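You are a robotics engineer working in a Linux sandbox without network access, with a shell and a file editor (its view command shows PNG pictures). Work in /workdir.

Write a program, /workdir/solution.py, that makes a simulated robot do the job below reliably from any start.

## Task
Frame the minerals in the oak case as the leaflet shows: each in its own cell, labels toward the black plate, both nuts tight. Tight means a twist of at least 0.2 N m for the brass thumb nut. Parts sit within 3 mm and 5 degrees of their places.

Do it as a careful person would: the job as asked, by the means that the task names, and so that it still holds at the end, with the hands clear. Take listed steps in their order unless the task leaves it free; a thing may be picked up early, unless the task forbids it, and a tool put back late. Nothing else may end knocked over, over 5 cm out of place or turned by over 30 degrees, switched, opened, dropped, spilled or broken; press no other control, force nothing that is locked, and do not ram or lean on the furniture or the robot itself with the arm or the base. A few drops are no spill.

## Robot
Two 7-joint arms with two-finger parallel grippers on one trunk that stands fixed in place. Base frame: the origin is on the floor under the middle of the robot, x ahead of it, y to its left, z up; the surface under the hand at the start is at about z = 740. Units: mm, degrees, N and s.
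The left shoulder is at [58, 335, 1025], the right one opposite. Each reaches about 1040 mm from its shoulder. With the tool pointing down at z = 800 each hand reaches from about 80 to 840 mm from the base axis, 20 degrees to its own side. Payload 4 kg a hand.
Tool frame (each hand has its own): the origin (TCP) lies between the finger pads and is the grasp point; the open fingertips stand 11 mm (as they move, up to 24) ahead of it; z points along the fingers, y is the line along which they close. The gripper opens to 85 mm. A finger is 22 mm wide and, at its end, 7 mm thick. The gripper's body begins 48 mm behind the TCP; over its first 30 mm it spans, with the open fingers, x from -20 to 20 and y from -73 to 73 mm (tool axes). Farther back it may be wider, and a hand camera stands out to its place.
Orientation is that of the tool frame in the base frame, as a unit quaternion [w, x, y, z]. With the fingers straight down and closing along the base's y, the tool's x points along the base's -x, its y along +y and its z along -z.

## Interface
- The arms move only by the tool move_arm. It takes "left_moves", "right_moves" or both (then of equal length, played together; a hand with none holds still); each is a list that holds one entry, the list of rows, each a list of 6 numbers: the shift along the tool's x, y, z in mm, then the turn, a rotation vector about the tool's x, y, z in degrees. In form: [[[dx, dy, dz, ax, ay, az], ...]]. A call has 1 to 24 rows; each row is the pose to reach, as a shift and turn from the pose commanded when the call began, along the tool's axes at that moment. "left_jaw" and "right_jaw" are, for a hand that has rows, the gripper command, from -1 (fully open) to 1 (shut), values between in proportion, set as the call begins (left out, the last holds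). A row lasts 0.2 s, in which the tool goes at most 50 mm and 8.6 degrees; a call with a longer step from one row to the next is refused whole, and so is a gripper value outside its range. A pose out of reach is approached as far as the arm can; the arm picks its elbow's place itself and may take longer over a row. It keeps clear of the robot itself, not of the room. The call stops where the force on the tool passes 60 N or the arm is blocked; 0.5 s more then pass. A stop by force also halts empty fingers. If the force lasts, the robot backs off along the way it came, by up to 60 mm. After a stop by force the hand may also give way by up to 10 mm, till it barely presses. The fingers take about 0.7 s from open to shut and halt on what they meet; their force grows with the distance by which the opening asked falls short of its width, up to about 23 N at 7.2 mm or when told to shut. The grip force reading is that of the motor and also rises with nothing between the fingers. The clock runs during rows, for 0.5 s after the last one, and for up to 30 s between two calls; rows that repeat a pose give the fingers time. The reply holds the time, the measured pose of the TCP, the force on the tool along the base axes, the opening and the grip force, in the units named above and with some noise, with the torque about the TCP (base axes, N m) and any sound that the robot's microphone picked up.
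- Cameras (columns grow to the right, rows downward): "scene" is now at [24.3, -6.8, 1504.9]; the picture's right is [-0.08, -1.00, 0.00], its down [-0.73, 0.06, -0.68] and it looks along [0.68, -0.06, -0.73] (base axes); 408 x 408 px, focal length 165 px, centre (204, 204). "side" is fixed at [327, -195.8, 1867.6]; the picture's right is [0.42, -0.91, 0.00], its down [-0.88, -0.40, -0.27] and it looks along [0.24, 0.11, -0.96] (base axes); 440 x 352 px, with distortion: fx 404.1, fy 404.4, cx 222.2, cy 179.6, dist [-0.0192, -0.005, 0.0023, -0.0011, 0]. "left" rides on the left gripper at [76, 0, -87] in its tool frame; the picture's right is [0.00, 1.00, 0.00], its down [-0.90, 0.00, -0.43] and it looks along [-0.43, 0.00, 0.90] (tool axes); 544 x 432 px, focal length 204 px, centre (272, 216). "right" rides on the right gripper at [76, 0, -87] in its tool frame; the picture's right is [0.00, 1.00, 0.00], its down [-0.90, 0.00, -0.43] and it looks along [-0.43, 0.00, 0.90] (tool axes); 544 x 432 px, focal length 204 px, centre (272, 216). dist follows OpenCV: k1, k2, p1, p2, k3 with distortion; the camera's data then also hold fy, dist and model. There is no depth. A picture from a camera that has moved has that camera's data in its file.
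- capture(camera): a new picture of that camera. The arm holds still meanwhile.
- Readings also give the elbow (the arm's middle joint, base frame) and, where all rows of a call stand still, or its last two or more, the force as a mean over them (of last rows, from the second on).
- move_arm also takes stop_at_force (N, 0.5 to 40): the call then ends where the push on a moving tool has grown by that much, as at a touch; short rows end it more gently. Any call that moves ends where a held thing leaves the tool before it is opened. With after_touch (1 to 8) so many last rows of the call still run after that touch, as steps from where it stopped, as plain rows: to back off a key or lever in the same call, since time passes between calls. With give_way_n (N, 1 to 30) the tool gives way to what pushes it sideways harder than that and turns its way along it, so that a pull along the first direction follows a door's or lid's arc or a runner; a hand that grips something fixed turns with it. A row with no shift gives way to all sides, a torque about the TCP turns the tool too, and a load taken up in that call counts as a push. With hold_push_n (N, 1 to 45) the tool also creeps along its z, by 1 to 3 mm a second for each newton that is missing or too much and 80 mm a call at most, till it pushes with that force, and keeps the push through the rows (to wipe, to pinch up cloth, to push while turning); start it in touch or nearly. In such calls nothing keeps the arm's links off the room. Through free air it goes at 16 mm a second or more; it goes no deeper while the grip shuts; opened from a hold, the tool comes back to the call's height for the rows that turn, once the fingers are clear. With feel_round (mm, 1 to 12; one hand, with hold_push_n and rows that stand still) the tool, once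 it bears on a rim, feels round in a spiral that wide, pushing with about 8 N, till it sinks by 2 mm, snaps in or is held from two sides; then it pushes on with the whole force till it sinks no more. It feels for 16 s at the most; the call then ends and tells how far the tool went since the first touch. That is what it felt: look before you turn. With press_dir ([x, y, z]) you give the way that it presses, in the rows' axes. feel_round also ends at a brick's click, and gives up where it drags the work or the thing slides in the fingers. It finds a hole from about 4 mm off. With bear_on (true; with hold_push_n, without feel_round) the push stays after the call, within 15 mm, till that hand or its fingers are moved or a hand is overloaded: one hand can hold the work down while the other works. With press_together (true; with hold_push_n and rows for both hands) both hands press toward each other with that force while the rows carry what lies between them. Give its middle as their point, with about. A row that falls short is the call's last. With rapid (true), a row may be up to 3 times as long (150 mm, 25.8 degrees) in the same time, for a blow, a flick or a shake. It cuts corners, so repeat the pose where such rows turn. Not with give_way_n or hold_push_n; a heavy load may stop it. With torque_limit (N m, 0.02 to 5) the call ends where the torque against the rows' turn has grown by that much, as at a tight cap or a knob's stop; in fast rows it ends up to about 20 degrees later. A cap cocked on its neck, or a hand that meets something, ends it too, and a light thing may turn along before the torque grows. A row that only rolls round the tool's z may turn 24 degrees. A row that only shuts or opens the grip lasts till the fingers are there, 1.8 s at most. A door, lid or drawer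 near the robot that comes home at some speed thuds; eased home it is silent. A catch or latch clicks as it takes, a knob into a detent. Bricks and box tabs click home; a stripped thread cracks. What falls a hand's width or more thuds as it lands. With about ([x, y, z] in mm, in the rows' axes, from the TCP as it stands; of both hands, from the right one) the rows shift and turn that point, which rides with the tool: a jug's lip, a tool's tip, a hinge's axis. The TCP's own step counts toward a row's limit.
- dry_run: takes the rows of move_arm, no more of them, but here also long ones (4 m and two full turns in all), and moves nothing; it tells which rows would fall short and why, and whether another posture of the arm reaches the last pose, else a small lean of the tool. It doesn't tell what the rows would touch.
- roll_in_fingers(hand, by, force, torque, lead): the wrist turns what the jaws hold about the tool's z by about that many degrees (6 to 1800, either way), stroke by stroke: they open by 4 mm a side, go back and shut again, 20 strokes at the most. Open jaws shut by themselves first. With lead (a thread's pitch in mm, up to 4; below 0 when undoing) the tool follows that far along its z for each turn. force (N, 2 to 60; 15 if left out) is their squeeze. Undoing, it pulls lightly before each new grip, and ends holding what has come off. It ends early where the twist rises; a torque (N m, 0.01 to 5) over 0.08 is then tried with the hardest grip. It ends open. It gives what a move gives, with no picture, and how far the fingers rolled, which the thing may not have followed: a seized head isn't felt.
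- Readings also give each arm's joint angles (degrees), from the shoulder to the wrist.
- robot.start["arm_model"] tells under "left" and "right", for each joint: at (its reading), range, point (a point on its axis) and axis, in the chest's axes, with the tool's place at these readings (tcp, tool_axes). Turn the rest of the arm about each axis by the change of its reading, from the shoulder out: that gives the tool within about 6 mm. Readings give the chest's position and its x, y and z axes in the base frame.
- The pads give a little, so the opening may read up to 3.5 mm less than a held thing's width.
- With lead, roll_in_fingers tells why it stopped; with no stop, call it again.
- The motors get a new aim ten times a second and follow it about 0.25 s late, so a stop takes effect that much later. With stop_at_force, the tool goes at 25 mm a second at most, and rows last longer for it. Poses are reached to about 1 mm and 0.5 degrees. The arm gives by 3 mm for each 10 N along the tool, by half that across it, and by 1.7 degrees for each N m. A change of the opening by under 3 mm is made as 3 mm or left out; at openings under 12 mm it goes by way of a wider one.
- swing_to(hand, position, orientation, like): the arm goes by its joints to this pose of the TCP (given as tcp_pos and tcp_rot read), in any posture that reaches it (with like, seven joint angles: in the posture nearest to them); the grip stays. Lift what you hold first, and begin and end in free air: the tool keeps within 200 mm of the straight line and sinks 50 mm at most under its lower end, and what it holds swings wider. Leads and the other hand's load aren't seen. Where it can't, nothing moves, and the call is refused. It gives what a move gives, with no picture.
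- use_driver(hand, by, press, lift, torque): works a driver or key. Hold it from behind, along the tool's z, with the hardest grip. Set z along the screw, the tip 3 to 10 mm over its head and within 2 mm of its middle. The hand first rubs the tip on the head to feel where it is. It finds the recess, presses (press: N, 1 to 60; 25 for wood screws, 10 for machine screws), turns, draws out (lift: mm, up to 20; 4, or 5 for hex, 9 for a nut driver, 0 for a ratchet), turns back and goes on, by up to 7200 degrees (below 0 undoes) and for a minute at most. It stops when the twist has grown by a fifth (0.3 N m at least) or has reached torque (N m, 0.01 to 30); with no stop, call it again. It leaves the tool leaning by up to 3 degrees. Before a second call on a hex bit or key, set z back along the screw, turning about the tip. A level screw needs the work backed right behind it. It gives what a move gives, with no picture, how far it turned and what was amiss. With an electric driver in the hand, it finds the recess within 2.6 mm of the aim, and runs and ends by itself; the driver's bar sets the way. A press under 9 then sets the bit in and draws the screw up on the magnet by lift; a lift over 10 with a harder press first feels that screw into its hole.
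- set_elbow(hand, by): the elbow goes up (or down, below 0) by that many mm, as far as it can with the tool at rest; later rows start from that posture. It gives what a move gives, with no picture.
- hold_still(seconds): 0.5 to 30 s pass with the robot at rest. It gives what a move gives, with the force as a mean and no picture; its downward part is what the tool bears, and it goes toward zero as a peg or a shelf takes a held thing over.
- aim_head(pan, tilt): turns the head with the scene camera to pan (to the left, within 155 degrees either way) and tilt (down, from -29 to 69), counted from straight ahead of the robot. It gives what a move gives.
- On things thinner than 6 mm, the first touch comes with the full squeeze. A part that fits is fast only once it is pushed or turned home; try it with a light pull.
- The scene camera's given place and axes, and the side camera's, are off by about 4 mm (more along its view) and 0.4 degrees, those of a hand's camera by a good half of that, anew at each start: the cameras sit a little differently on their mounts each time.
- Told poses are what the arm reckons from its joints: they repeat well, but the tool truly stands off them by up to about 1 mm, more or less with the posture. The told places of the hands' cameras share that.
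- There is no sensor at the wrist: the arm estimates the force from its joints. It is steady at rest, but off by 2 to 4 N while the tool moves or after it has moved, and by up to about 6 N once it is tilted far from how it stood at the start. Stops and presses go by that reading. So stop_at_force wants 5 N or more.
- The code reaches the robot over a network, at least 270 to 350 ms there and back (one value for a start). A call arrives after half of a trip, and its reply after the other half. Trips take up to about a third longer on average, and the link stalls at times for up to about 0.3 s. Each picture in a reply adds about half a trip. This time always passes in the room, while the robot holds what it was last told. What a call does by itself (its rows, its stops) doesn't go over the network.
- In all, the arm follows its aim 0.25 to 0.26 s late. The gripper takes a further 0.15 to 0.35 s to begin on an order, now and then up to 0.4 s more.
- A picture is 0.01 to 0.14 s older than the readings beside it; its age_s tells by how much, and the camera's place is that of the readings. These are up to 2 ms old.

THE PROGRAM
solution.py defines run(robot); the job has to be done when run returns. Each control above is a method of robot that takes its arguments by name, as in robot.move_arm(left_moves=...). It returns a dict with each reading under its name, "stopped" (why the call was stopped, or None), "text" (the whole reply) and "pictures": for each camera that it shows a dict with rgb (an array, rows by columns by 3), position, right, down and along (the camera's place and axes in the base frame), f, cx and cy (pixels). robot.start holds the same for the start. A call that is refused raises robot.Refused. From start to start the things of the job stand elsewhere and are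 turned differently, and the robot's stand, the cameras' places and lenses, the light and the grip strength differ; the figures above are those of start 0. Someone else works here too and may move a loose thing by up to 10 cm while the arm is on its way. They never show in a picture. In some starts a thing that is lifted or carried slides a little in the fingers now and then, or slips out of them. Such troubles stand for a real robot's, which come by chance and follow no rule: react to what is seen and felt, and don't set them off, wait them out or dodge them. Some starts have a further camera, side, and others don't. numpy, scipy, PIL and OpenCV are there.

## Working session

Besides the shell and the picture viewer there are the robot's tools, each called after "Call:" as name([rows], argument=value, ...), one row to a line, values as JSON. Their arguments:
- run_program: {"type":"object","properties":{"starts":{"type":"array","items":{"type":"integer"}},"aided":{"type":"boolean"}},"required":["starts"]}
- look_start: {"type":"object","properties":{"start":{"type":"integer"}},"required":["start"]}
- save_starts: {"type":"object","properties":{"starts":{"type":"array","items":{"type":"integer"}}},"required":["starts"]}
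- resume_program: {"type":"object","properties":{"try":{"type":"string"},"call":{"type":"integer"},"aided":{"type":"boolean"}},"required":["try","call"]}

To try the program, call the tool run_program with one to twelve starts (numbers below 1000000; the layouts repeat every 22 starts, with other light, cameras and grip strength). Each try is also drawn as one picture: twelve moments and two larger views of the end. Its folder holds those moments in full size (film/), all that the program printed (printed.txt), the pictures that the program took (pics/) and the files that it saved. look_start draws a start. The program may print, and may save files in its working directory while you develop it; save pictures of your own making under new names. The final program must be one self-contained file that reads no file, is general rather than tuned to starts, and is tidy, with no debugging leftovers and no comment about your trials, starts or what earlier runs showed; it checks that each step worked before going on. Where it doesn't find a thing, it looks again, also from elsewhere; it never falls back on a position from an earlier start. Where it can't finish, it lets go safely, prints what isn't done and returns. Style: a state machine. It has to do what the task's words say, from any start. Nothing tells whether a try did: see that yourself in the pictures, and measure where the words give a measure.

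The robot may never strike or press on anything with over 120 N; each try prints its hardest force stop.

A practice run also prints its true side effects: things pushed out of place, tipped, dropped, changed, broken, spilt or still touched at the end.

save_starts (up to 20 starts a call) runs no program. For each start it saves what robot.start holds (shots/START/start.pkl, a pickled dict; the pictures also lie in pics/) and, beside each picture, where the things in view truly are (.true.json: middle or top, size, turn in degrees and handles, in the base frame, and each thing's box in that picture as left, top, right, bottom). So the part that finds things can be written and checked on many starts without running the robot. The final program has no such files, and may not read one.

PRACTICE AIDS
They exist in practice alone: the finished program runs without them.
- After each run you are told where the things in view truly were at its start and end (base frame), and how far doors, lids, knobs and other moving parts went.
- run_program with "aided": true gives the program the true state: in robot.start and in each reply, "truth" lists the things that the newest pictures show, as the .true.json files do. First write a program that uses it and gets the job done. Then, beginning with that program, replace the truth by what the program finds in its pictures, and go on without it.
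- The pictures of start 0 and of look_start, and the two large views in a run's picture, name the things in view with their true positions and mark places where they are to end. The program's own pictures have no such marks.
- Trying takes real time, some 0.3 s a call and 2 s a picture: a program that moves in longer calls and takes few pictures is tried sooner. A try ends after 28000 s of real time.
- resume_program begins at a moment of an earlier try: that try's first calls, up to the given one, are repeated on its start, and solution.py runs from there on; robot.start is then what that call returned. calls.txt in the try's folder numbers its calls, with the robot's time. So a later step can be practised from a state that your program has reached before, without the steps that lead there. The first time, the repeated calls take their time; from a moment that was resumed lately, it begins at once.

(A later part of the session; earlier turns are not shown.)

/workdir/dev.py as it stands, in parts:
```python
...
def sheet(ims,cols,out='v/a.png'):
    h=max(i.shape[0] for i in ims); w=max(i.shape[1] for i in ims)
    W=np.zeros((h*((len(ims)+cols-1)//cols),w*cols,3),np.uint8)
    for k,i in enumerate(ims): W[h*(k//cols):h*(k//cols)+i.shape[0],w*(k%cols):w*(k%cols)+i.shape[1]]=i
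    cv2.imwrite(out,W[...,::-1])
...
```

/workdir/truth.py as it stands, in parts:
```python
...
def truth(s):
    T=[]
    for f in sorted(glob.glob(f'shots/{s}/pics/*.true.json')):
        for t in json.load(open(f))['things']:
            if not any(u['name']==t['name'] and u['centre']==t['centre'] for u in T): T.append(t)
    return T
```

```bash
cd /workdir && ls -la . src runs && cat src/a_base.py && cat src/b_edges.py
```

```text
.:
total 116
drwxr-xr-x  8 agent agent 4096 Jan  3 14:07 .
drwxr-xr-x 22 root  root  4096 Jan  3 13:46 ..
-rw-r--r--  1 agent agent  901 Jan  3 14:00 c1.py
-rw-r--r--  1 agent agent  643 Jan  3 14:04 c2.py
-rw-r--r--  1 agent agent  406 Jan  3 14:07 cal0.pkl
-rw-r--r--  1 agent agent  406 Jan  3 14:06 cal5.pkl
-rw-r--r--  1 agent agent 1616 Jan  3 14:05 dev.py
-rw-r--r--  1 agent agent  646 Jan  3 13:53 e1.py
-rw-r--r--  1 agent agent 1439 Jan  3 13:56 e2.py
-rw-r--r--  1 agent agent 1730 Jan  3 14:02 e3.py
-rw-r--r--  1 agent agent 2168 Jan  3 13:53 lib0.py
-rw-r--r--  1 agent agent 2483 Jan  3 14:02 lib1.py
-rw-r--r--  1 agent agent 2935 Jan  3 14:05 m1.py
-rw-r--r--  1 agent agent  367 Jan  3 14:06 m2.py
-rw-r--r--  1 agent agent 3402 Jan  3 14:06 m3.py
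-rw-r--r--  1 agent agent  711 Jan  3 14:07 m3h.py
-rw-r--r--  1 agent agent 1640 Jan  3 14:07 m4.py
-rw-r--r--  1 agent agent 1318 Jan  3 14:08 m5.py
-rw-r--r--  1 agent agent  531 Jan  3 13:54 mont.py
drwxr-xr-x  2 agent agent 4096 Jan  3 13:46 pics
-rw-r--r--  1 agent agent 1218 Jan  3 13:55 reach.py
drwxr-xr-x  9 agent agent 4096 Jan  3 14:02 runs
drwxr-xr-x 30 agent agent 4096 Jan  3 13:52 shots
-rw-r--r--  1 agent agent 4213 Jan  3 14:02 solution.py
drwxr-xr-x  2 agent agent 4096 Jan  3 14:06 src
drwxr-xr-x  3 agent agent 4096 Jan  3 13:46 start0
-rw-r--r--  1 agent agent  261 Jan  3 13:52 truth.py
drwxr-xr-x  2 agent agent 4096 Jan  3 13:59 v

runs:
total 36
drwxr-xr-x 9 agent agent 4096 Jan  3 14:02 .
drwxr-xr-x 8 agent agent 4096 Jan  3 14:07 ..
drwxr-xr-x 3 agent agent 4096 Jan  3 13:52 003_start2
drwxr-xr-x 4 agent agent 4096 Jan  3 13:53 004_start0
drwxr-xr-x 4 agent agent 4096 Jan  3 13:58 005_start0
drwxr-xr-x 4 agent agent 4096 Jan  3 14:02 006_start1
drwxr-xr-x 4 agent agent 4096 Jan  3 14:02 006_start3
drwxr-xr-x 4 agent agent 4096 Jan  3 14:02 006_start5
drwxr-xr-x 4 agent agent 4096 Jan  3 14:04 007_start5

src:
total 24
drwxr-xr-x 2 agent agent 4096 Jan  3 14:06 .
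drwxr-xr-x 8 agent agent 4096 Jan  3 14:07 ..
-rw-r--r-- 1 agent agent 1209 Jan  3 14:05 a_base.py
-rw-r--r-- 1 agent agent 8636 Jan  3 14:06 b_edges.py
import itertools

import cv2
import numpy as np
from scipy.optimize import least_squares
from scipy.spatial.transform import Rotation

# ----------------------------------------------------------------------------
# Poses: 4 x 4 matrices, mm and degrees
# ----------------------------------------------------------------------------

X, Y, Z = np.eye(3)
inv = np.linalg.inv
norm = np.linalg.norm


def pose(x=0.0, y=0.0, z=0.0, rx=0.0, ry=0.0, rz=0.0):
    """A shift and a rotation vector as a matrix."""
    T = np.eye(4)
    T[:3, :3] = Rotation.from_rotvec([rx, ry, rz], degrees=True).as_matrix()
    T[:3, 3] = x, y, z
    return T


def six(T):
    """The inverse of pose()."""
    return np.r_[T[:3, 3], Rotation.from_matrix(T[:3, :3]).as_rotvec(degrees=True)]


def apply(T, points):
    return np.asarray(points, float) @ T[:3, :3].T + T[:3, 3]


def yaw_of(T):
    return np.degrees(np.arctan2(T[1, 0], T[0, 0]))


def lean_of(T):
    """The angle between a frame's z axis and the vertical."""
    return np.degrees(np.arccos(np.clip(T[2, 2], -1, 1)))


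def wrap(angle, period=360.0):
    return (angle + period / 2) % period - period / 2


def at_height(T, z):
    return pose(z=z - T[2, 3]) @ T


# ----------------------------------------------------------------------------
# Fitting edge models to pictures
# ----------------------------------------------------------------------------

class Shape:
    """Points on a thing's edges, in its own frame, and the boxes it is made of.

    Each point lies between two faces. Its tint weighs red, green and blue so
    that the first face (for an outline: the whole body) outshines what is next to it.
    """

    def __init__(self):
        self.rows = np.zeros((0, 13))
        self.boxes = []

    def add(self, points, face, side, tint, outline=False):
        parts = [np.broadcast_to(np.asarray(v, float), np.shape(points)) for v in (points, face, side, tint)]
        self.rows = np.r_[self.rows, np.c_[np.hstack(parts), np.full(len(points), outline)]]

    def line(self, a, b, face, side, tint, outline=False, step=2.5, trim=1.2):
        a, b = np.asarray(a, float), np.asarray(b, float)
        length = norm(b - a)
        along = np.linspace(trim, length - trim, max(2, int(length / step)))
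        self.add(a + np.outer(along / length, b - a), face, side, tint, outline)

    def rectangle(self, low, high, z, tint, face=Z, hole=False, **how):
        (x0, y0), (x1, y1), out = low, high, -1 if hole else 1
        for a, b, side in (((x0, y0), (x1, y0), -Y), ((x0, y1), (x1, y1), Y),
                           ((x0, y0), (x0, y1), -X), ((x1, y0), (x1, y1), X)):
            self.line((*a, z), (*b, z), face, out * side, tint, **how)

    def circle(self, centre, radius, tint, face=Z, hole=False, outline=False, count=24):
        angles = np.arange(count) * 2 * np.pi / count
        out = np.c_[np.cos(angles), np.sin(angles), 0 * angles]
        self.add(centre + radius * out, face, -out if hole else out, tint, outline)

    def box(self, low, high):
        self.boxes.append((low, high))


def hidden(points, eye, T, boxes):
    """Which points lie behind one of the boxes (given in the frame T) as seen from the eye."""
    if not len(boxes):
        return np.zeros(len(points), bool)
    boxes, back = np.asarray(boxes, float), inv(T)
    start = apply(back, points)[:, None]
    ray = apply(back, eye) - start
    ray[np.abs(ray) < 1e-9] = 1e-9
    a, b = (boxes[:, 0] - start) / ray, (boxes[:, 1] - start) / ray
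    enter, leave = np.minimum(a, b).max(2), np.maximum(a, b).min(2)
    return ((enter < leave) & (leave > 0) & (enter < 1)).any(1)


class View:
    """A hand camera's picture with the poses of the camera and the tool."""

    def __init__(self, picture, tool, mount, opening):
        self.rgb = picture["rgb"].astype(np.float32)
        self.smooth = cv2.GaussianBlur(160 * (self.rgb / 160) ** 2.2, (0, 0), 0.7)
        self.f = picture["f"]
        self.centre = np.array([picture["cx"], picture["cy"]]) - 0.5
        self.tool, self.camera, self.opening = tool, tool @ mount, opening

    def project(self, points, camera=None):
        local = apply(inv(self.camera if camera is None else camera), points)
        return self.centre + self.f * local[..., :2] / np.maximum(local[..., 2:], 1e-3)

    def colours(self, pixels):
        """The picture at pixel places of the shape (n, m, 2)."""
        return cv2.remap(self.smooth, pixels.astype(np.float32), None, cv2.INTER_CUBIC,
                         borderMode=cv2.BORDER_REPLICATE)

    def sees(self, points, blockers=(), gripper=True, border=4):
        pixels, size = self.project(points), np.array(self.rgb.shape[1::-1])
        seen = ((pixels > border) & (pixels < size - 1 - border)).all(1)
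        if gripper:
            blockers = [*blockers, (self.tool, gripper_boxes(self.opening, margin=2.5))]
        for T, boxes in blockers:
            seen &= ~hidden(points, self.camera[:3, 3], T, boxes)
        return seen


class Match:
    """The places in a view where the edges of a shape, expected at T, show."""

    def __init__(self, view, shape, T, reach, blockers=(), gripper=True):
        rows, eye = shape.rows, apply(inv(T), view.camera[:3, 3])
        points, face, side = rows[:, :3], rows[:, 3:6], rows[:, 6:9]
        outline = rows[:, 12] > 0
        sight = (eye - points) / norm(eye - points, axis=1, keepdims=True)
        first, second = (face * sight).sum(1), (side * sight).sum(1)
        use = np.where(outline, first * second < 0, first > 0.15)
        use &= view.sees(apply(T, points + 0.3 * (face + side)), [*blockers, (T, shape.boxes)], gripper)
        self.view, self.expected = view, int(use.sum())
        self.index, self.points = np.flatnonzero(use), points[use]
        self.pixels = self.normals = np.zeros((0, 2))
        if not self.expected:
            return
        inward = -(side + face * outline[:, None])[use]
        pixels = view.project(apply(T, self.points))
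        along = view.project(apply(T, self.points + 0.1 * np.cross(face, side)[use])) - pixels
        along /= norm(along, axis=1, keepdims=True) + 1e-12
        normals = along[:, ::-1] * [1, -1]
        normals *= np.sign(((view.project(apply(T, self.points + 0.1 * inward)) - pixels) * normals).sum(1))[:, None]
        steps = np.arange(-reach - 1, reach + 1.01, 0.5)
        lines = pixels[:, None] + steps[:, None] * normals[:, None]
        colour = sum(view.colours(lines + k * along[:, None]) for k in (-1, 0, 1)) / 3
        profile = (colour * rows[use, None, 9:12]).sum(2)
        slope = profile[:, 2:] - profile[:, :-2]
        left, middle, right = slope[:, :-2], slope[:, 1:-1], slope[:, 2:]
        peaks = np.where((middle >= left) & (middle > right), middle, 0)
        best = (peaks / (1 + 0.5 * (steps[2:-2] / reach) ** 2)).argmax(1)
        pick = np.arange(len(best)), best
        offset = steps[2:-2][best] + 0.25 * (left[pick] - right[pick]) / np.minimum(
            left[pick] - 2 * middle[pick] + right[pick], -1e-6)
        found = peaks[pick] > FAINTEST_EDGE
        self.index, self.points, self.normals = self.index[found], self.points[found], normals[found]
        self.pixels = (pixels + offset[:, None] * normals)[found]

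    def misses(self, T, camera=None):
        """By how many pixels the shape at T misses each edge."""
        return ((self.view.project(apply(T, self.points), camera) - self.pixels) * self.normals).sum(1)


def solve(misses, prior, start, scale):
    """Robust least squares of pixel misses and a weighted prior, by Gauss-Newton steps."""
    value = np.array(start, float)
    for _ in range(5):
        miss, held = misses(value), prior(value)
        nudges = value + 1e-3 * np.eye(len(value))
        weight = 1 / (1 + (miss / scale) ** 2) / EDGE_NOISE
        slopes = np.array([np.r_[(misses(v) - miss) * weight, prior(v) - held] for v in nudges]).T * 1e3
        step = np.linalg.lstsq(slopes, -np.r_[miss * weight, held], rcond=None)[0]
        value += step
        if np.abs(step).max() < 0.01:
            break
    return value


def fit(views, shape, T, spread, reaches=(5, 3, 1.5), blockers=()):
    """Refines the pose T; spread tells how far off its six coordinates may be.

    Returns the pose and the share of the expected edge points that agree with it.
    """
    spread = np.asarray(spread, float)
    basis = np.eye(6)[spread > 0]
    value = np.zeros(len(basis))

    def placed(v):
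        return T @ pose(*v @ basis)

    for reach in reaches:
        matches = [Match(view, shape, placed(value), reach, blockers) for view in views]
        if sum(len(m.points) for m in matches) < 12:
            return T, 0.0
        value = solve(lambda v: np.concatenate([m.misses(placed(v)) for m in matches]),
                      lambda v: v / spread[spread > 0], value, 0.4 * reach)
    agree = sum((np.abs(m.misses(placed(value))) < 0.7).sum() for m in matches)
    return placed(value), agree / sum(m.expected for m in matches)


FAINTEST_EDGE = 2.5
EDGE_NOISE = 0.6


def fingertip(opening):
    """How far the fingertips stand ahead of the TCP."""
    return np.sqrt(57.5 ** 2 - (opening / 2 - 5.7) ** 2) - 33.0


def gripper_boxes(opening, margin=0.0):
    """The fingers, their links and the palm, in the tool frame."""
    tip, gap = fingertip(opening), opening / 2
    boxes = [((-38, -38, -140), (38, 38, -62))]
    for half, near, far, top, bottom in ((11, 0, 7, 37, 0), (11, 0, 11, 37, 6), (11, 0, 14, 37, 22),
                                         (14, 0, 20, 50, 37), (14, 0, 31, 60, 44), (20, -2, 58, 110, 56)):
        for sign in (1, -1):
            ys = sorted((sign * (gap + near), sign * (gap + far)))
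            boxes.append(((-half, ys[0], tip - top), (half, ys[1], tip - bottom)))
    return np.array(boxes, float) + np.array([-margin, margin])[:, None]
```

```bash
cd /workdir && cat dev.py lib1.py m1.py m3h.py truth.py
```

```text
import pickle,glob,json
from PIL import Image
exec(open('src/a_base.py').read()); exec(open('src/b_edges.py').read())
OAK=(2/2,0,-1/2); WHITE=(0.2,0.3,0.5); DARK=(-.4,-.4,-.2); BRASS=(.5,.5,-1)
def campose(p):
    T=np.eye(4); u,_,vt=np.linalg.svd(np.c_[p['right'],p['down'],p['along']]); T[:3,:3]=u@vt; T[:3,3]=p['position']; return T
a=np.radians(25.48)
NOM=np.eye(4); NOM[:3,:3]=np.c_[[0,1,0],[-np.cos(a),0,-np.sin(a)],[-np.sin(a),0,np.cos(a)]]
NOMS={'left':pose(75.2,.7,-88.1)@NOM,'right':pose(75.0,.4,-87.0)@NOM}
def mkview(p,side,w=85.1,fix=np.zeros(6)):
    v=View(p,campose(p)@inv(NOMS[side]),NOMS[side]@pose(*fix),w); v.side=side; return v
def loadpic(f):
    p=json.load(open(f[:-4]+'.json')); p['rgb']=np.array(Image.open(f).convert('RGB')); return p
def draw(view,items,s=3,crop=None):
    im=cv2.resize(view.rgb,None,fx=s,fy=s,interpolation=cv2.INTER_CUBIC).clip(0,255).astype(np.uint8)
    for m,T in items:
        if not len(m.points): continue
        r=m.misses(T); uv=view.project(apply(T,m.points))
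        for q,e in zip(uv,r):
            cv2.circle(im,tuple(np.round(((q+.5)*s-.5)*8).astype(int)),8,(0,255,0) if abs(e)<.7 else (255,0,0),-1,cv2.LINE_AA,3)
    if crop: im=im[crop[1]*s:crop[3]*s,crop[0]*s:crop[2]*s]
    return im
def sheet(ims,cols,out='v/a.png'):
    h=max(i.shape[0] for i in ims); w=max(i.shape[1] for i in ims)
    W=np.zeros((h*((len(ims)+cols-1)//cols),w*cols,3),np.uint8)
    for k,i in enumerate(ims): W[h*(k//cols):h*(k//cols)+i.shape[0],w*(k%cols):w*(k%cols)+i.shape[1]]=i
    cv2.imwrite(out,W[...,::-1])
np.set_printoptions(suppress=True,precision=2,linewidth=200)
import numpy as np, cv2, pickle
from scipy.spatial.transform import Rotation as Rot
def rz(d): return Rot.from_euler('z', d, degrees=True).as_matrix()
def ry(d): return Rot.from_euler('y', d, degrees=True).as_matrix()
def rx(d): return Rot.from_euler('x', d, degrees=True).as_matrix()
def qmat(q): return Rot.from_quat([q[1], q[2], q[3], q[0]]).as_matrix()
FAR = np.diag([1.0, -1.0, -1.0])
LOG=[]
class Arm:
    def __init__(s, robot, side):
        s.r, s.side = robot, side
        s.take(robot.start)
    def take(s, rep):
        s.rep = rep
        s.p = np.array(rep[s.side+'_tcp_pos'], float); s.R = qmat(rep[s.side+'_tcp_rot'])
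        s.f = np.array(rep[s.side+'_ft_force']); s.tq = np.array(rep[s.side+'_ft_torque']); s.w = rep[s.side+'_gripper_width']
    def say(s,tag=''):
        rep=s.rep
        print(tag,s.side[0], 't', rep['time'], s.p, Rot.from_matrix(s.R@FAR.T).as_euler('xyz',degrees=True).round(1), 'F', s.f, 'T', s.tq, 'w', s.w, rep[s.side+'_finger_force'], np.round(rep[s.side+'_joint angles']).astype(int), rep['stopped'], [l for l in rep['text'].split('\n') if l.split(':')[0] not in rep])
    def go(s, p=None, R=None, step=45, turn=8, jaw=None, hold=0, **kw):
        p = s.p if p is None else np.array(p, float); R = s.R if R is None else R
        d = s.R.T @ (p - s.p); rv = Rot.from_matrix(s.R.T @ R).as_rotvec(degrees=True)
        n = max(1, int(np.ceil(max(np.linalg.norm(d)/step, np.linalg.norm(rv)/turn))))
        rows = [list(np.r_[d, rv]*(i+1)/n) for i in range(n)]
        rows += [rows[-1]]*hold
        a = {s.side+'_moves': [[[float(x) for x in r] for r in rows]]}
        if jaw is not None: a[s.side+'_jaw'] = float(jaw)
        s.take(s.r.move_arm(**a, **kw)); s.say()
        return s.rep
    def far(s):
        j=s.rep[s.side+'_joint angles'][6]
        sg=-np.sign(j)*(1 if s.side=='left' else -1)
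        s.take(s.r.move_arm(**{s.side+'_moves':[[[0,0,0,0,0,float(sg*180*(i+1)/9)] for i in range(9)]]})); s.say()
    def shot(s,tag=''):
        rep=s.r.capture(camera=s.side)
        if not LOG: print(rep['text'],list(rep))
        LOG.append(dict(tag=tag,side=s.side,pic=rep['pictures'][s.side],p=s.p,R=s.R,w=s.w,j=s.rep[s.side+'_joint angles']))
        return rep['pictures'][s.side]
    def cam_at(s, c, R):
        return s.go(np.array(c) - R @ np.array([75, 0, -87.]), R)
def save():
    pickle.dump(LOG,open('log.pkl','wb'))
def thing(robot,name):
    return [t for t in robot.start['truth'] if t['name'].startswith(name)]
from dev import *
G=pickle.load(open('runs/007_start5/log.pkl','rb'))
def case(d):
    ox,oy,ix,iy,H,sw,sdx,sdy,pitch,fl=d
    s=Shape()
    def ln(a,b,f,sd,t,n): 
        a,b=np.array(a,float),np.array(b,float); L=norm(b-a); k=np.linspace(1.2/L,1-1.2/L,n)[:,None]; s.add(a+k*(b-a),f,sd,t)
    for g in (1,-1):
        ln((g*ox,-oy,H),(g*ox,oy,H),Z,g*X,OAK,80); ln((-ox,g*oy,H),(ox,g*oy,H),Z,g*Y,OAK,40)
        ys=[-iy,-pitch-sw,-pitch+sw,-sw,sw,pitch-sw,pitch+sw,iy]
        for a,b in zip(ys[::2],ys[1::2]): ln((g*ix,a,H),(g*ix,b,H),Z,-g*X,OAK,18)
        for a,b in((-ix,-sw),(sw,ix)): ln((a,g*iy,H),(b,g*iy,H),Z,-g*Y,OAK,18)
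        for y in (-pitch,0,pitch):
            ln((g*(ix+sdx),y-sw,H),(g*(ix+sdx),y+sw,H),Z,-g*X,OAK,2)
            for h in (1,-1): ln((g*ix,y+h*sw,H),(g*(ix+sdx),y+h*sw,H),Z,-h*Y,OAK,2)
        ln((-sw,g*(iy+sdy),H),(sw,g*(iy+sdy),H),Z,-g*Y,OAK,2)
        for h in (1,-1): ln((h*sw,g*iy,H),(h*sw,g*(iy+sdy),H),Z,-h*X,OAK,2)
        ln((g*ix,-iy,fl),(g*ix,iy,fl),Z,g*X,(0,0,1),40); ln((-ix,g*iy,fl),(ix,g*iy,fl),Z,g*Y,(0,0,1),20)
    for g in (1,-1):
        s.box((min(g*ix+g*.8,g*ox),-oy,0),(max(g*ix+g*.8,g*ox),oy,H-.1)); s.box((-ox,min(g*iy+g*.8,g*oy),0),(ox,max(g*iy+g*.8,g*oy),H-.1))
    return s
def bundle(V,build,d,T0,freed,reaches=(7,4,2,1.5,1.5),fix0=None,sp=.4,sr=.06,fixsig=1,zsig=5,blockers=(),errs=None,csig=(10,10,5,.02,.02,5)):
    d=np.array(d,float); nd=len(freed); n=len(V)
    x=np.zeros(nd+6+12+6*n)
    if fix0 is not None: x[nd+6:nd+18]=fix0
    x0=x.copy()
    sig=np.r_[[5]*nd,csig,np.tile([2.5,2.5,2.5,.3,.3,.3],2)*fixsig,np.tile([sp]*3+[sr]*3,n)]
    def un(x):
        dd=d.copy(); dd[freed]+=x[:nd]; T=T0@pose(*x[nd:nd+6])
        cams=[v.tool@pose(*x[nd+18+6*i:nd+24+6*i])@NOMS[v.side]@pose(*x[nd+6+6*(v.side=='right'):][:6]) for i,v in enumerate(V)]
        return dd,T,cams
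    cache={}
    def sh(dd):
        k=dd.tobytes()
        if k not in cache: cache[k]=build(dd)
        return cache[k]
    for reach in reaches:
        dd,T,cams=un(x)
        for v,c in zip(V,cams): v.camera=c
        M=[Match(v,sh(dd),T,reach,blockers) for v in V]
        def mis(x):
            dd,T,cams=un(x); P=sh(dd).rows[:,:3]; o=[]
            for m,c in zip(M,cams):
                m.points=P[m.index]; o.append(m.misses(T,c))
            return np.concatenate(o)
        x=solve(mis,lambda x:(x-x0)/sig,x,.4*reach)
    dd,T,cams=un(x); r=mis(x)
    for v,c in zip(V,cams): v.camera=c
    print('dims',dd,'pose',six(T),'mad',np.median(abs(r)).round(3),'in',(abs(r)<.7).sum(),sum(m.expected for m in M))
    print('fix',x[nd+6:nd+18])
    return dd,T,x[nd+6:nd+18],x[nd+18:].reshape(-1,6),M
if __name__=='__main__':
    V=[mkview(g['pic'],g['side']) for g in G if g['tag']=='case']
    d=[74,148,60,122,45,2.3,4,4,62,5]
    dd,T,fix,e,M=bundle(V,case,d,pose(536,-76,749,0,0,-4),[0,2,3,5,6,7,8,9])
    print(e)
    sheet([draw(V[i],[(M[i],T)],2,(0,0,544,290)) for i in (1,2,3,8)],2)
from dev import *
def ln(s,a,b,f,sd,t,n,o=False):
    a,b=np.array(a,float),np.array(b,float); L=norm(b-a); k=np.linspace(1.2/L,1-1.2/L,n)[:,None]; s.add(a+k*(b-a),f,sd,t,o)
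def rect(s,x0,y0,x1,y1,z,t,nx,ny,hole=False,face=Z,o=False):
    g=-1 if hole else 1
    ln(s,(x0,y0,z),(x1,y0,z),face,-g*Y,t,nx,o);ln(s,(x0,y1,z),(x1,y1,z),face,g*Y,t,nx,o)
    ln(s,(x0,y0,z),(x0,y1,z),face,-g*X,t,ny,o);ln(s,(x1,y0,z),(x1,y1,z),face,g*X,t,ny,o)
def ortho(v,P,xr,yr,res):
    xs=np.arange(*xr,res); ys=np.arange(*yr,res)
    g=np.stack(np.meshgrid(xs,ys),-1); pts=np.concatenate([g,0*g[...,:1]],-1)
    return cv2.remap(v.rgb,v.project(apply(P,pts)).astype(np.float32),None,cv2.INTER_CUBIC).clip(0,255).astype(np.uint8)
import json,glob
def truth(s):
    T=[]
    for f in sorted(glob.glob(f'shots/{s}/pics/*.true.json')):
        for t in json.load(open(f))['things']:
            if not any(u['name']==t['name'] and u['centre']==t['centre'] for u in T): T.append(t)
    return T
```

```bash
cd /workdir && cat m3.py m5.py reach.py e3.py && python3 -c "
from truth import *
for t in truth(0): print(t)
import pickle
s=pickle.load(open('shots/0/start.pkl','rb')); print(s.keys()); print(s['arm_model'])
"
```

```text
from m1 import *
T,fix=pickle.load(open('cal5.pkl','rb')); C=T@pose(z=-.7)
def ln(s,a,b,f,sd,t,n,o=False):
    a,b=np.array(a,float),np.array(b,float); L=norm(b-a); k=np.linspace(1.2/L,1-1.2/L,n)[:,None]; s.add(a+k*(b-a),f,sd,t,o)
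def rect(s,x0,y0,x1,y1,z,t,nx,ny,hole=False,face=Z,o=False):
    g=-1 if hole else 1
    ln(s,(x0,y0,z),(x1,y0,z),face,-g*Y,t,nx,o);ln(s,(x0,y1,z),(x1,y1,z),face,g*Y,t,nx,o)
    ln(s,(x0,y0,z),(x0,y1,z),face,-g*X,t,ny,o);ln(s,(x1,y0,z),(x1,y1,z),face,g*X,t,ny,o)
def views(ix): return [mkview(G[i]['pic'],G[i]['side']) for i in ix]
kw=dict(fix0=fix,fixsig=.001,sp=.2,sr=.03,reaches=(4,3,2,1.5,1.5))
blk=[(C,[((-74,-148,0),(74,148,46))])]
ims=[]
def longd(d):
    t,L,H,nw,p,fy,fw,fx,fh,gap=d; s=Shape()
    ys=[-L,-p-nw,-p+nw,-nw,nw,p-nw,p+nw,L]
    for a,b in zip(ys[::2],ys[1::2]): rect(s,-t,a,t,b,H,WHITE,2,25)
    for g in (1,-1):
        for h in (1,-1):
            x0,x1=sorted((h*gap,h*fx)); rect(s,x0,g*fy-fw,x1,g*fy+fw,fh,OAK,4,5)
    s.box((-t,-L,0),(t,L,H-.1)); return s
V=views([2,5,6,10,14,15,16,17,18,19,29,33,37])
dd,P,_,_,M=bundle(V,longd,[2,125.5,22,2.5,62,88,7,12,6,2.5],C@pose(125,0,0),list(range(10)),blockers=blk,csig=(3,3,.01,.02,.02,1),**kw); print('long',six(inv(C)@P))
ims+=[draw(V[i],[(M[i],P)],3,(100,0,444,260)) for i in (5,9)]
def shortd(d):
    t,L,H,fy,fw,fx,fh,gap=d; s=Shape()
    rect(s,-t,-L,t,L,H,WHITE,2,50)
    for g in (1,-1):
        for h in (1,-1):
            x0,x1=sorted((h*gap,h*fx)); rect(s,x0,g*fy-fw,x1,g*fy+fw,fh,OAK,4,5)
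    s.box((-t,-L,0),(t,L,H-.1)); return s
dd,P,_,_,M=bundle(V,shortd,[2,63.5,22,38,7,12,6,2.5],C@pose(180,-160,0),list(range(8)),blockers=blk,csig=(3,3,.01,.02,.02,1),**kw); print('short',six(inv(C)@P))
def front(d):
    ox,oy,ix,iy,H,hy,hr,gl=d; s=Shape()
    rect(s,-ox,-oy,ox,oy,H,OAK,40,80); rect(s,-ix,-iy,ix,iy,H,OAK,40,80,True)
    for g in (1,-1): s.circle(np.array((0,g*hy,H)),hr,OAK,hole=True)
    rect(s,-ix,-iy,ix,iy,gl,(0,0,1),40,80)
    for g in (1,-1):
        s.box((min(g*ix+g*.8,g*ox),-oy,0),(max(g*ix+g*.8,g*ox),oy,H-.1)); s.box((-ox,min(g*iy+g*.8,g*oy),0),(ox,max(g*iy+g*.8,g*oy),H-.1))
    return s
V=views([2,14,20,21,22,23,24,25,26,27])
dd,P,_,_,M=bundle(V,front,[74,148,60,122,14,135,3.5,2],C@pose(60,-345,0,0,0,90),list(range(8)),blockers=blk,csig=(3,3,.01,.02,.02,1),**kw); print('front',six(inv(C)@P))
ims+=[draw(V[i],[(M[i],P)],3,(100,0,444,260)) for i in (5,7)]
def nut(d):
    r,hr,H,b=d; s=Shape()
    s.circle(np.array((0,0,H)),r,BRASS,outline=True,count=48); s.circle(np.array((0,0,H)),hr,(.5,.5,0),hole=True)
    s.circle(np.array((0,0,b)),r,BRASS,face=-Z,outline=True,count=48); return s
V=views([2,3,6,14,17,18,19,20,21,22,24,25,26,27])
dd,P,_,_,M=bundle(V,nut,[12.7,2.7,15,3],C@pose(40,-215,0),list(range(4)),blockers=blk,csig=(3,3,.01,.02,.02,.01),**kw); print('nut',six(inv(C)@P))
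ims+=[draw(V[i],[(M[i],P)],3,(0,0,344,260)) for i in (5,10)]
def tile(d):
    h,H,x0,x1,ly,b=d; s=Shape()
    rect(s,-h,-h,h,h,H,DARK,20,20,o=True); rect(s,-h,-h,h,h,b,DARK,20,20,face=-Z,o=True); rect(s,x0,-ly,x1,ly,H,WHITE,5,20)
    s.box((-9,-12,H),(16,12,35)); return s
V=views([29,30,33,37,41,42])
for o in ((24,225,-2),(21,313,1)):
  dd,P,_,_,M=bundle(V,tile,[27.5,6,-26,-13,25,0],C@pose(o[0],o[1],0,0,0,o[2]),list(range(6)),blockers=blk,csig=(3,3,.01,.02,.02,3),**kw); print('tile',six(inv(C)@P))
ims+=[draw(V[i],[(M[i],P)],3,(100,0,444,260)) for i in (4,5)]
sheet(ims,2)
from m1 import *
from m3h import *
T5,fix5=pickle.load(open('cal5.pkl','rb'));T0,fix0=pickle.load(open('cal0.pkl','rb'))
sets=[[mkview(G[i]['pic'],'right',fix=fix5[6:]) for i in (3,6,19,21,23,24)],[mkview(G[i]['pic'],'left',fix=fix5[:6]) for i in (30,33,34,42,32,35)],
 [mkview(loadpic('runs/005_start0/pics/%s_right.png'%n),'right',fix=fix0[6:]) for n in ('036','025','047','054')],[mkview(loadpic('runs/005_start0/pics/%s_left.png'%n),'left',fix=fix0[:6]) for n in ('074','084','096','098')]]
def fingers(d):
    px,gy,tip,th,dy,dx,bz,by=d; s=Shape(); o=np.array([dx,dy,0])
    for g in (1,-1):
        ln(s,o+(-px+3,g*gy,tip),o+(px-2,g*gy,tip),-g*Y,Z,DARK,12,True)
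        ln(s,o+(-px,g*gy,tip-35),o+(-px,g*gy,tip-3),-g*Y,-X,DARK,16,True)
    return s
ims=[]
for V in sets:
    x=np.array([11,42.6,11,6.5,0,0,0,0.]); fr=[2,4,5]
    for reach in (5,3,1.5):
        M=[Match(v,fingers(x),v.tool,reach,gripper=False) for v in V]
        def mis(u):
            y=x.copy(); y[fr]=u; P=fingers(y).rows[:,:3]; o=[]
            for m in M: m.points=P[m.index]; o.append(m.misses(m.view.tool))
            return np.concatenate(o)
        x[fr]=solve(mis,lambda u:(u-x[fr])/5,x[fr],.4*reach)
    r=mis(x[fr]); print(x,np.median(abs(r)),len(r))
    ims.append(draw(V[0],[(M[0],V[0].tool)],6,(140,240,300,380)))
sheet(ims,2)
from truth import *
import numpy as np
for s in range(22):
    T=truth(s); out=[]
    for t in T:
        if 'divider' in t['name']:
            a=np.radians(t['yaw']+90); n=np.array([np.cos(a),np.sin(a),0]); l=np.array([-n[1],n[0],0])
            res=[]
            for sy in (335,-335):
                S=np.array([59,sy,1025.]); best=None
                for off in (0,):
                  P=np.array(t['centre'])+[0,0,23]+l*off
                  for side in (0,30):
                    b=99
                    for th in np.arange(0,45,1.):
                        ok=False
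                        for ph in np.arange(-side,side+1,5):
                            z=np.cos(np.radians(ph))*(np.sin(np.radians(th))*n-np.cos(np.radians(th))*np.array([0,0,1]))+np.sin(np.radians(ph))*l
                            if np.linalg.norm(P-309.5*z-S)<730: ok=True
                        if ok: b=th;break
                    res.append(int(b))
            out.append(f"{t['name'][:1]} L{res[0]:2d}/{res[1]:2d} R{res[2]:2d}/{res[3]:2d}")
    c=[t for t in T if 'oak spec' in t['name']][0]
    d=[np.hypot(c['centre'][0]-59,c['centre'][1]-sy) for sy in (335,-335)]
    print('%2d'%s,' | '.join(out), np.round(d), c['yaw']+90)
def run(robot):
    L, Rr = Arm(robot,'left'), Arm(robot,'right')
    c=thing(robot,'oak spec')[0]; C=np.array(c['centre'])*[1,1,0]; y0=c['yaw']+90; Y=rz(y0)
    L.shot('start');Rr.shot('start')
    L.far();Rr.far()
    def cam(A,c,R,tag):
        A.cam_at(C+Y@np.array(c,float),Y@R); A.shot(tag)
    print(robot.dry_run(right_moves=[[[600,0,0,0,0,0],[0,0,0,0,0,0]]])['text'])
    for A,B,sg in ((Rr,L,1),(L,Rr,-1)):
        B.go([350,sg*330,1050],FAR)
        cam(A,(40,0,1100),FAR,'case')
        cam(A,(20,0,970),FAR,'case')
        for yaw in (45,90,0,-45,-90):
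            cam(A,rz(yaw)@[30,0,990],rz(yaw)@FAR,'case')
        for yaw in (-60,0,60):
            cam(A,rz(yaw)@[-10,0,990],rz(yaw)@ry(-25)@FAR,'case')
        for t in (20,-20):
            cam(A,(20,-200*np.tan(np.radians(t)),980),rx(t)@FAR,'case')
        if A is Rr:
            cam(A,(100,-130,990),FAR,'div')
            cam(A,(160,-90,930),ry(-20)@FAR,'div')
            cam(A,(160,0,930),ry(-20)@FAR,'div')
            cam(A,(125,-60,930),rz(90)@FAR,'div')
            cam(A,(180,-110,900),rz(90)@FAR,'div')
            cam(A,(125,-80,900),rz(90)@FAR,'div')
            cam(A,(40,-215,950),FAR,'nut')
            cam(A,(60,-215,890),FAR,'nut')
            cam(A,(120,-345,990),FAR,'front')
            cam(A,(170,-345,900),FAR,'front')
            cam(A,(-40,-345,900),FAR,'front')
            cam(A,(60,-380,900),rz(-90)@FAR,'front')
            cam(A,(-60,-330,900),rz(-20)@ry(-55)@FAR,'front')
            cam(A,(-120,-200,900),ry(-55)@FAR,'nut')
            cam(A,(-200,0,950),ry(-45)@FAR,'plate')
        else:
            cam(A,(60,310,990),FAR,'spec')
            cam(A,(40,310,920),FAR,'spec')
        A.go(A.p*[1,1,0]+[0,0,1000],FAR)
    save()
{'name': 'oak specimen case', 'centre': [563.0, -104.0, 784.0], 'size': [296.0, 148.0, 71.0], 'yaw': -89.0, 'tilt': 0, 'foot_top_z': [749.0, 820.0], 'box': [0, 159, 190, 241]}
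{'name': 'long divider', 'centre': [688.0, -102.0, 760.0], 'size': [251.0, 4.0, 22.0], 'yaw': -89.0, 'tilt': 0, 'foot_top_z': [749.0, 771.0], 'box': [66, 247, 184, 256]}
{'name': 'short divider', 'centre': [741.0, 58.0, 760.0], 'size': [127.0, 4.0, 22.0], 'yaw': -89.0, 'tilt': 0, 'foot_top_z': [749.0, 771.0], 'box': [200, 266, 230, 274]}
{'name': 'short divider', 'centre': [743.0, -102.0, 760.0], 'size': [127.0, 4.0, 22.0], 'yaw': -89.0, 'tilt': 0, 'foot_top_z': [749.0, 771.0], 'box': [104, 267, 163, 275]}
{'name': 'short divider', 'centre': [746.0, -262.0, 760.0], 'size': [127.0, 4.0, 22.0], 'yaw': -89.0, 'tilt': 0, 'foot_top_z': [749.0, 771.0], 'box': [35, 268, 96, 276]}
{'name': 'amethyst specimen', 'centre': [580.0, 297.0, 767.0], 'size': [55.0, 55.0, 37.0], 'yaw': -86.0, 'tilt': 0, 'foot_top_z': [749.0, 786.0], 'box': [295, 192, 323, 219]}
{'name': 'pyrite specimen', 'centre': [495.0, 120.0, 766.0], 'size': [55.0, 55.0, 34.0], 'yaw': -93.0, 'tilt': 0, 'foot_top_z': [749.0, 783.0], 'box': [200, 147, 232, 179]}
{'name': 'malachite specimen', 'centre': [670.0, 210.0, 766.0], 'size': [55.0, 55.0, 35.0], 'yaw': -87.0, 'tilt': 0, 'foot_top_z': [749.0, 784.0], 'box': [253, 231, 279, 255]}
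{'name': 'rose quartz specimen', 'centre': [492.0, 296.0, 767.0], 'size': [55.0, 55.0, 36.0], 'yaw': -84.0, 'tilt': 0, 'foot_top_z': [749.0, 785.0], 'box': [296, 145, 327, 178]}
{'name': 'jasper specimen', 'centre': [583.0, 121.0, 766.0], 'size': [55.0, 55.0, 35.0], 'yaw': -91.0, 'tilt': 0, 'foot_top_z': [749.0, 784.0], 'box': [207, 193, 237, 220]}
{'name': 'lapis specimen', 'centre': [671.0, 122.0, 766.0], 'size': [55.0, 55.0, 35.0], 'yaw': -85.0, 'tilt': 0, 'foot_top_z': [749.0, 784.0], 'box': [212, 231, 241, 256]}
{'name': 'calcite specimen', 'centre': [494.0, 208.0, 767.0], 'size': [55.0, 55.0, 37.0], 'yaw': -94.0, 'tilt': 0, 'foot_top_z': [749.0, 786.0], 'box': [249, 146, 280, 179]}
{'name': 'obsidian specimen', 'centre': [582.0, 209.0, 767.0], 'size': [55.0, 55.0, 36.0], 'yaw': -88.0, 'tilt': 0, 'foot_top_z': [749.0, 785.0], 'box': [251, 193, 279, 220]}
{'name': 'glazed oak front', 'centre': [629.0, -448.0, 756.0], 'size': [296.0, 148.0, 14.0], 'yaw': 1.0, 'tilt': 0, 'foot_top_z': [749.0, 763.0], 'box': [0, 233, 31, 282]}
{'name': 'brass thumb nut', 'centre': [532.0, -320.0, 756.0], 'size': [26.0, 25.0, 15.0], 'yaw': -89.0, 'tilt': 0, 'foot_top_z': [749.0, 764.0]}
{'name': 'brass thumb nut', 'centre': [607.0, -319.0, 756.0], 'size': [26.0, 25.0, 15.0], 'yaw': -89.0, 'tilt': 0, 'foot_top_z': [749.0, 764.0], 'box': [0, 212, 20, 225]}
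dict_keys(['stopped', 'text', 'time', 'left_tcp_pos', 'left_tcp_rot', 'left_ft_force', 'left_ft_torque', 'left_gripper_width', 'left_finger_force', 'left_joint angles', 'left_elbow', 'right_tcp_pos', 'right_tcp_rot', 'right_ft_force', 'right_ft_torque', 'right_gripper_width', 'right_finger_force', 'right_joint angles', 'right_elbow', 'chest position', 'chest axes', 'head pan, tilt', 'pictures', 'arm_model'])
{'left': {'at': [-22.41, 30.75, -60.95, 80.19, 26.69, 84.31, 142.46], 'range': [[-175.0, 175.0], [-126.0, 126.0], [-175.0, 175.0], [2.0, 145.0], [-175.0, 175.0], [-117.0, 117.0], [-175.0, 175.0]], 'point': [[60.0, 330.0, -128.4], [58.0, 335.0, 0.0], [155.0, 381.9, 180.8], [251.2, 418.2, 364.5], [412.4, 287.1, 346.8], [495.9, 222.8, 336.4], [495.9, 222.5, 169.0]], 'axis': [[0.0, 0.0, -1.0], [-0.3813, 0.9245, 0.0], [0.4727, 0.1949, 0.8594], [0.5094, 0.7354, -0.4469], [0.7891, -0.6063, -0.0983], [0.6093, 0.793, 0.0], [0.0007, -0.0006, -1.0]], 'slides': [False, False, False, False, False, False, False], 'tcp': [496.0, 222.5, 26.9], 'tool_axes': [[-1.0, 0.0, -0.0007], [0.0, 1.0, -0.0006], [0.0007, -0.0006, -1.0]]}, 'right': {'at': [-1.96, 17.35, -35.61, 88.18, 10.2, 77.66, 145.35], 'range': [[-175.0, 175.0], [-126.0, 126.0], [-175.0, 175.0], [2.0, 145.0], [-175.0, 175.0], [-117.0, 117.0], [-175.0, 175.0]], 'point': [[60.0, -330.0, -128.4], [59.8, -335.4, 0.0], [122.3, -343.9, 200.8], [181.6, -340.7, 402.7], [345.9, -219.8, 359.6], [431.1, -160.9, 337.2], [431.2, -160.5, 169.7]], 'axis': [[0.0, 0.0, 1.0], [0.0342, 0.9994, 0.0], [-0.298, 0.0102, -0.9545], [-0.5276, 0.8315, 0.1736], [-0.8045, -0.5548, 0.212], [-0.5676, 0.8233, 0.0006], [-0.0011, -0.0015, 1.0]], 'slides': [False, False, False, False, False, False, False], 'tcp': [431.3, -160.3, 27.7], 'tool_axes': [[-1.0, 0.0012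, -0.0011], [0.0012, 1.0, 0.0015], [0.0011, 0.0015, -1.0]]}}
```

View /workdir/start0/pics/000_scene.png

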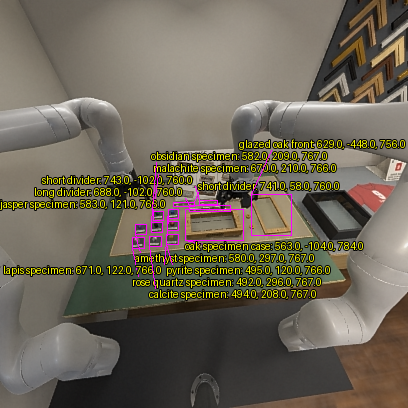

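```bash
cd /workdir && python3 -c "
from dev import *
G=pickle.load(open('runs/007_start5/log.pkl','rb'))
print([(i,g['side'][0],g['tag']) for i,g in enumerate(G)])
sheet([G[i]['pic']['rgb'] for i in (2,15,22,26,29,41)],3)
"
```

```text
[(0, 'l', 'start'), (1, 'r', 'start'), (2, 'r', 'case'), (3, 'r', 'case'), (4, 'r', 'case'), (5, 'r', 'case'), (6, 'r', 'case'), (7, 'r', 'case'), (8, 'r', 'case'), (9, 'r', 'case'), (10, 'r', 'case'), (11, 'r', 'case'), (12, 'r', 'case'), (13, 'r', 'case'), (14, 'r', 'div'), (15, 'r', 'div'), (16, 'r', 'div'), (17, 'r', 'div'), (18, 'r', 'div'), (19, 'r', 'div'), (20, 'r', 'nut'), (21, 'r', 'nut'), (22, 'r', 'front'), (23, 'r', 'front'), (24, 'r', 'front'), (25, 'r', 'front'), (26, 'r', 'front'), (27, 'r', 'nut'), (28, 'r', 'plate'), (29, 'l', 'case'), (30, 'l', 'case'), (31, 'l', 'case'), (32, 'l', 'case'), (33, 'l', 'case'), (34, 'l', 'case'), (35, 'l', 'case'), (36, 'l', 'case'), (37, 'l', 'case'), (38, 'l', 'case'), (39, 'l', 'case'), (40, 'l', 'case'), (41, 'l', 'spec'), (42, 'l', 'spec')]
```

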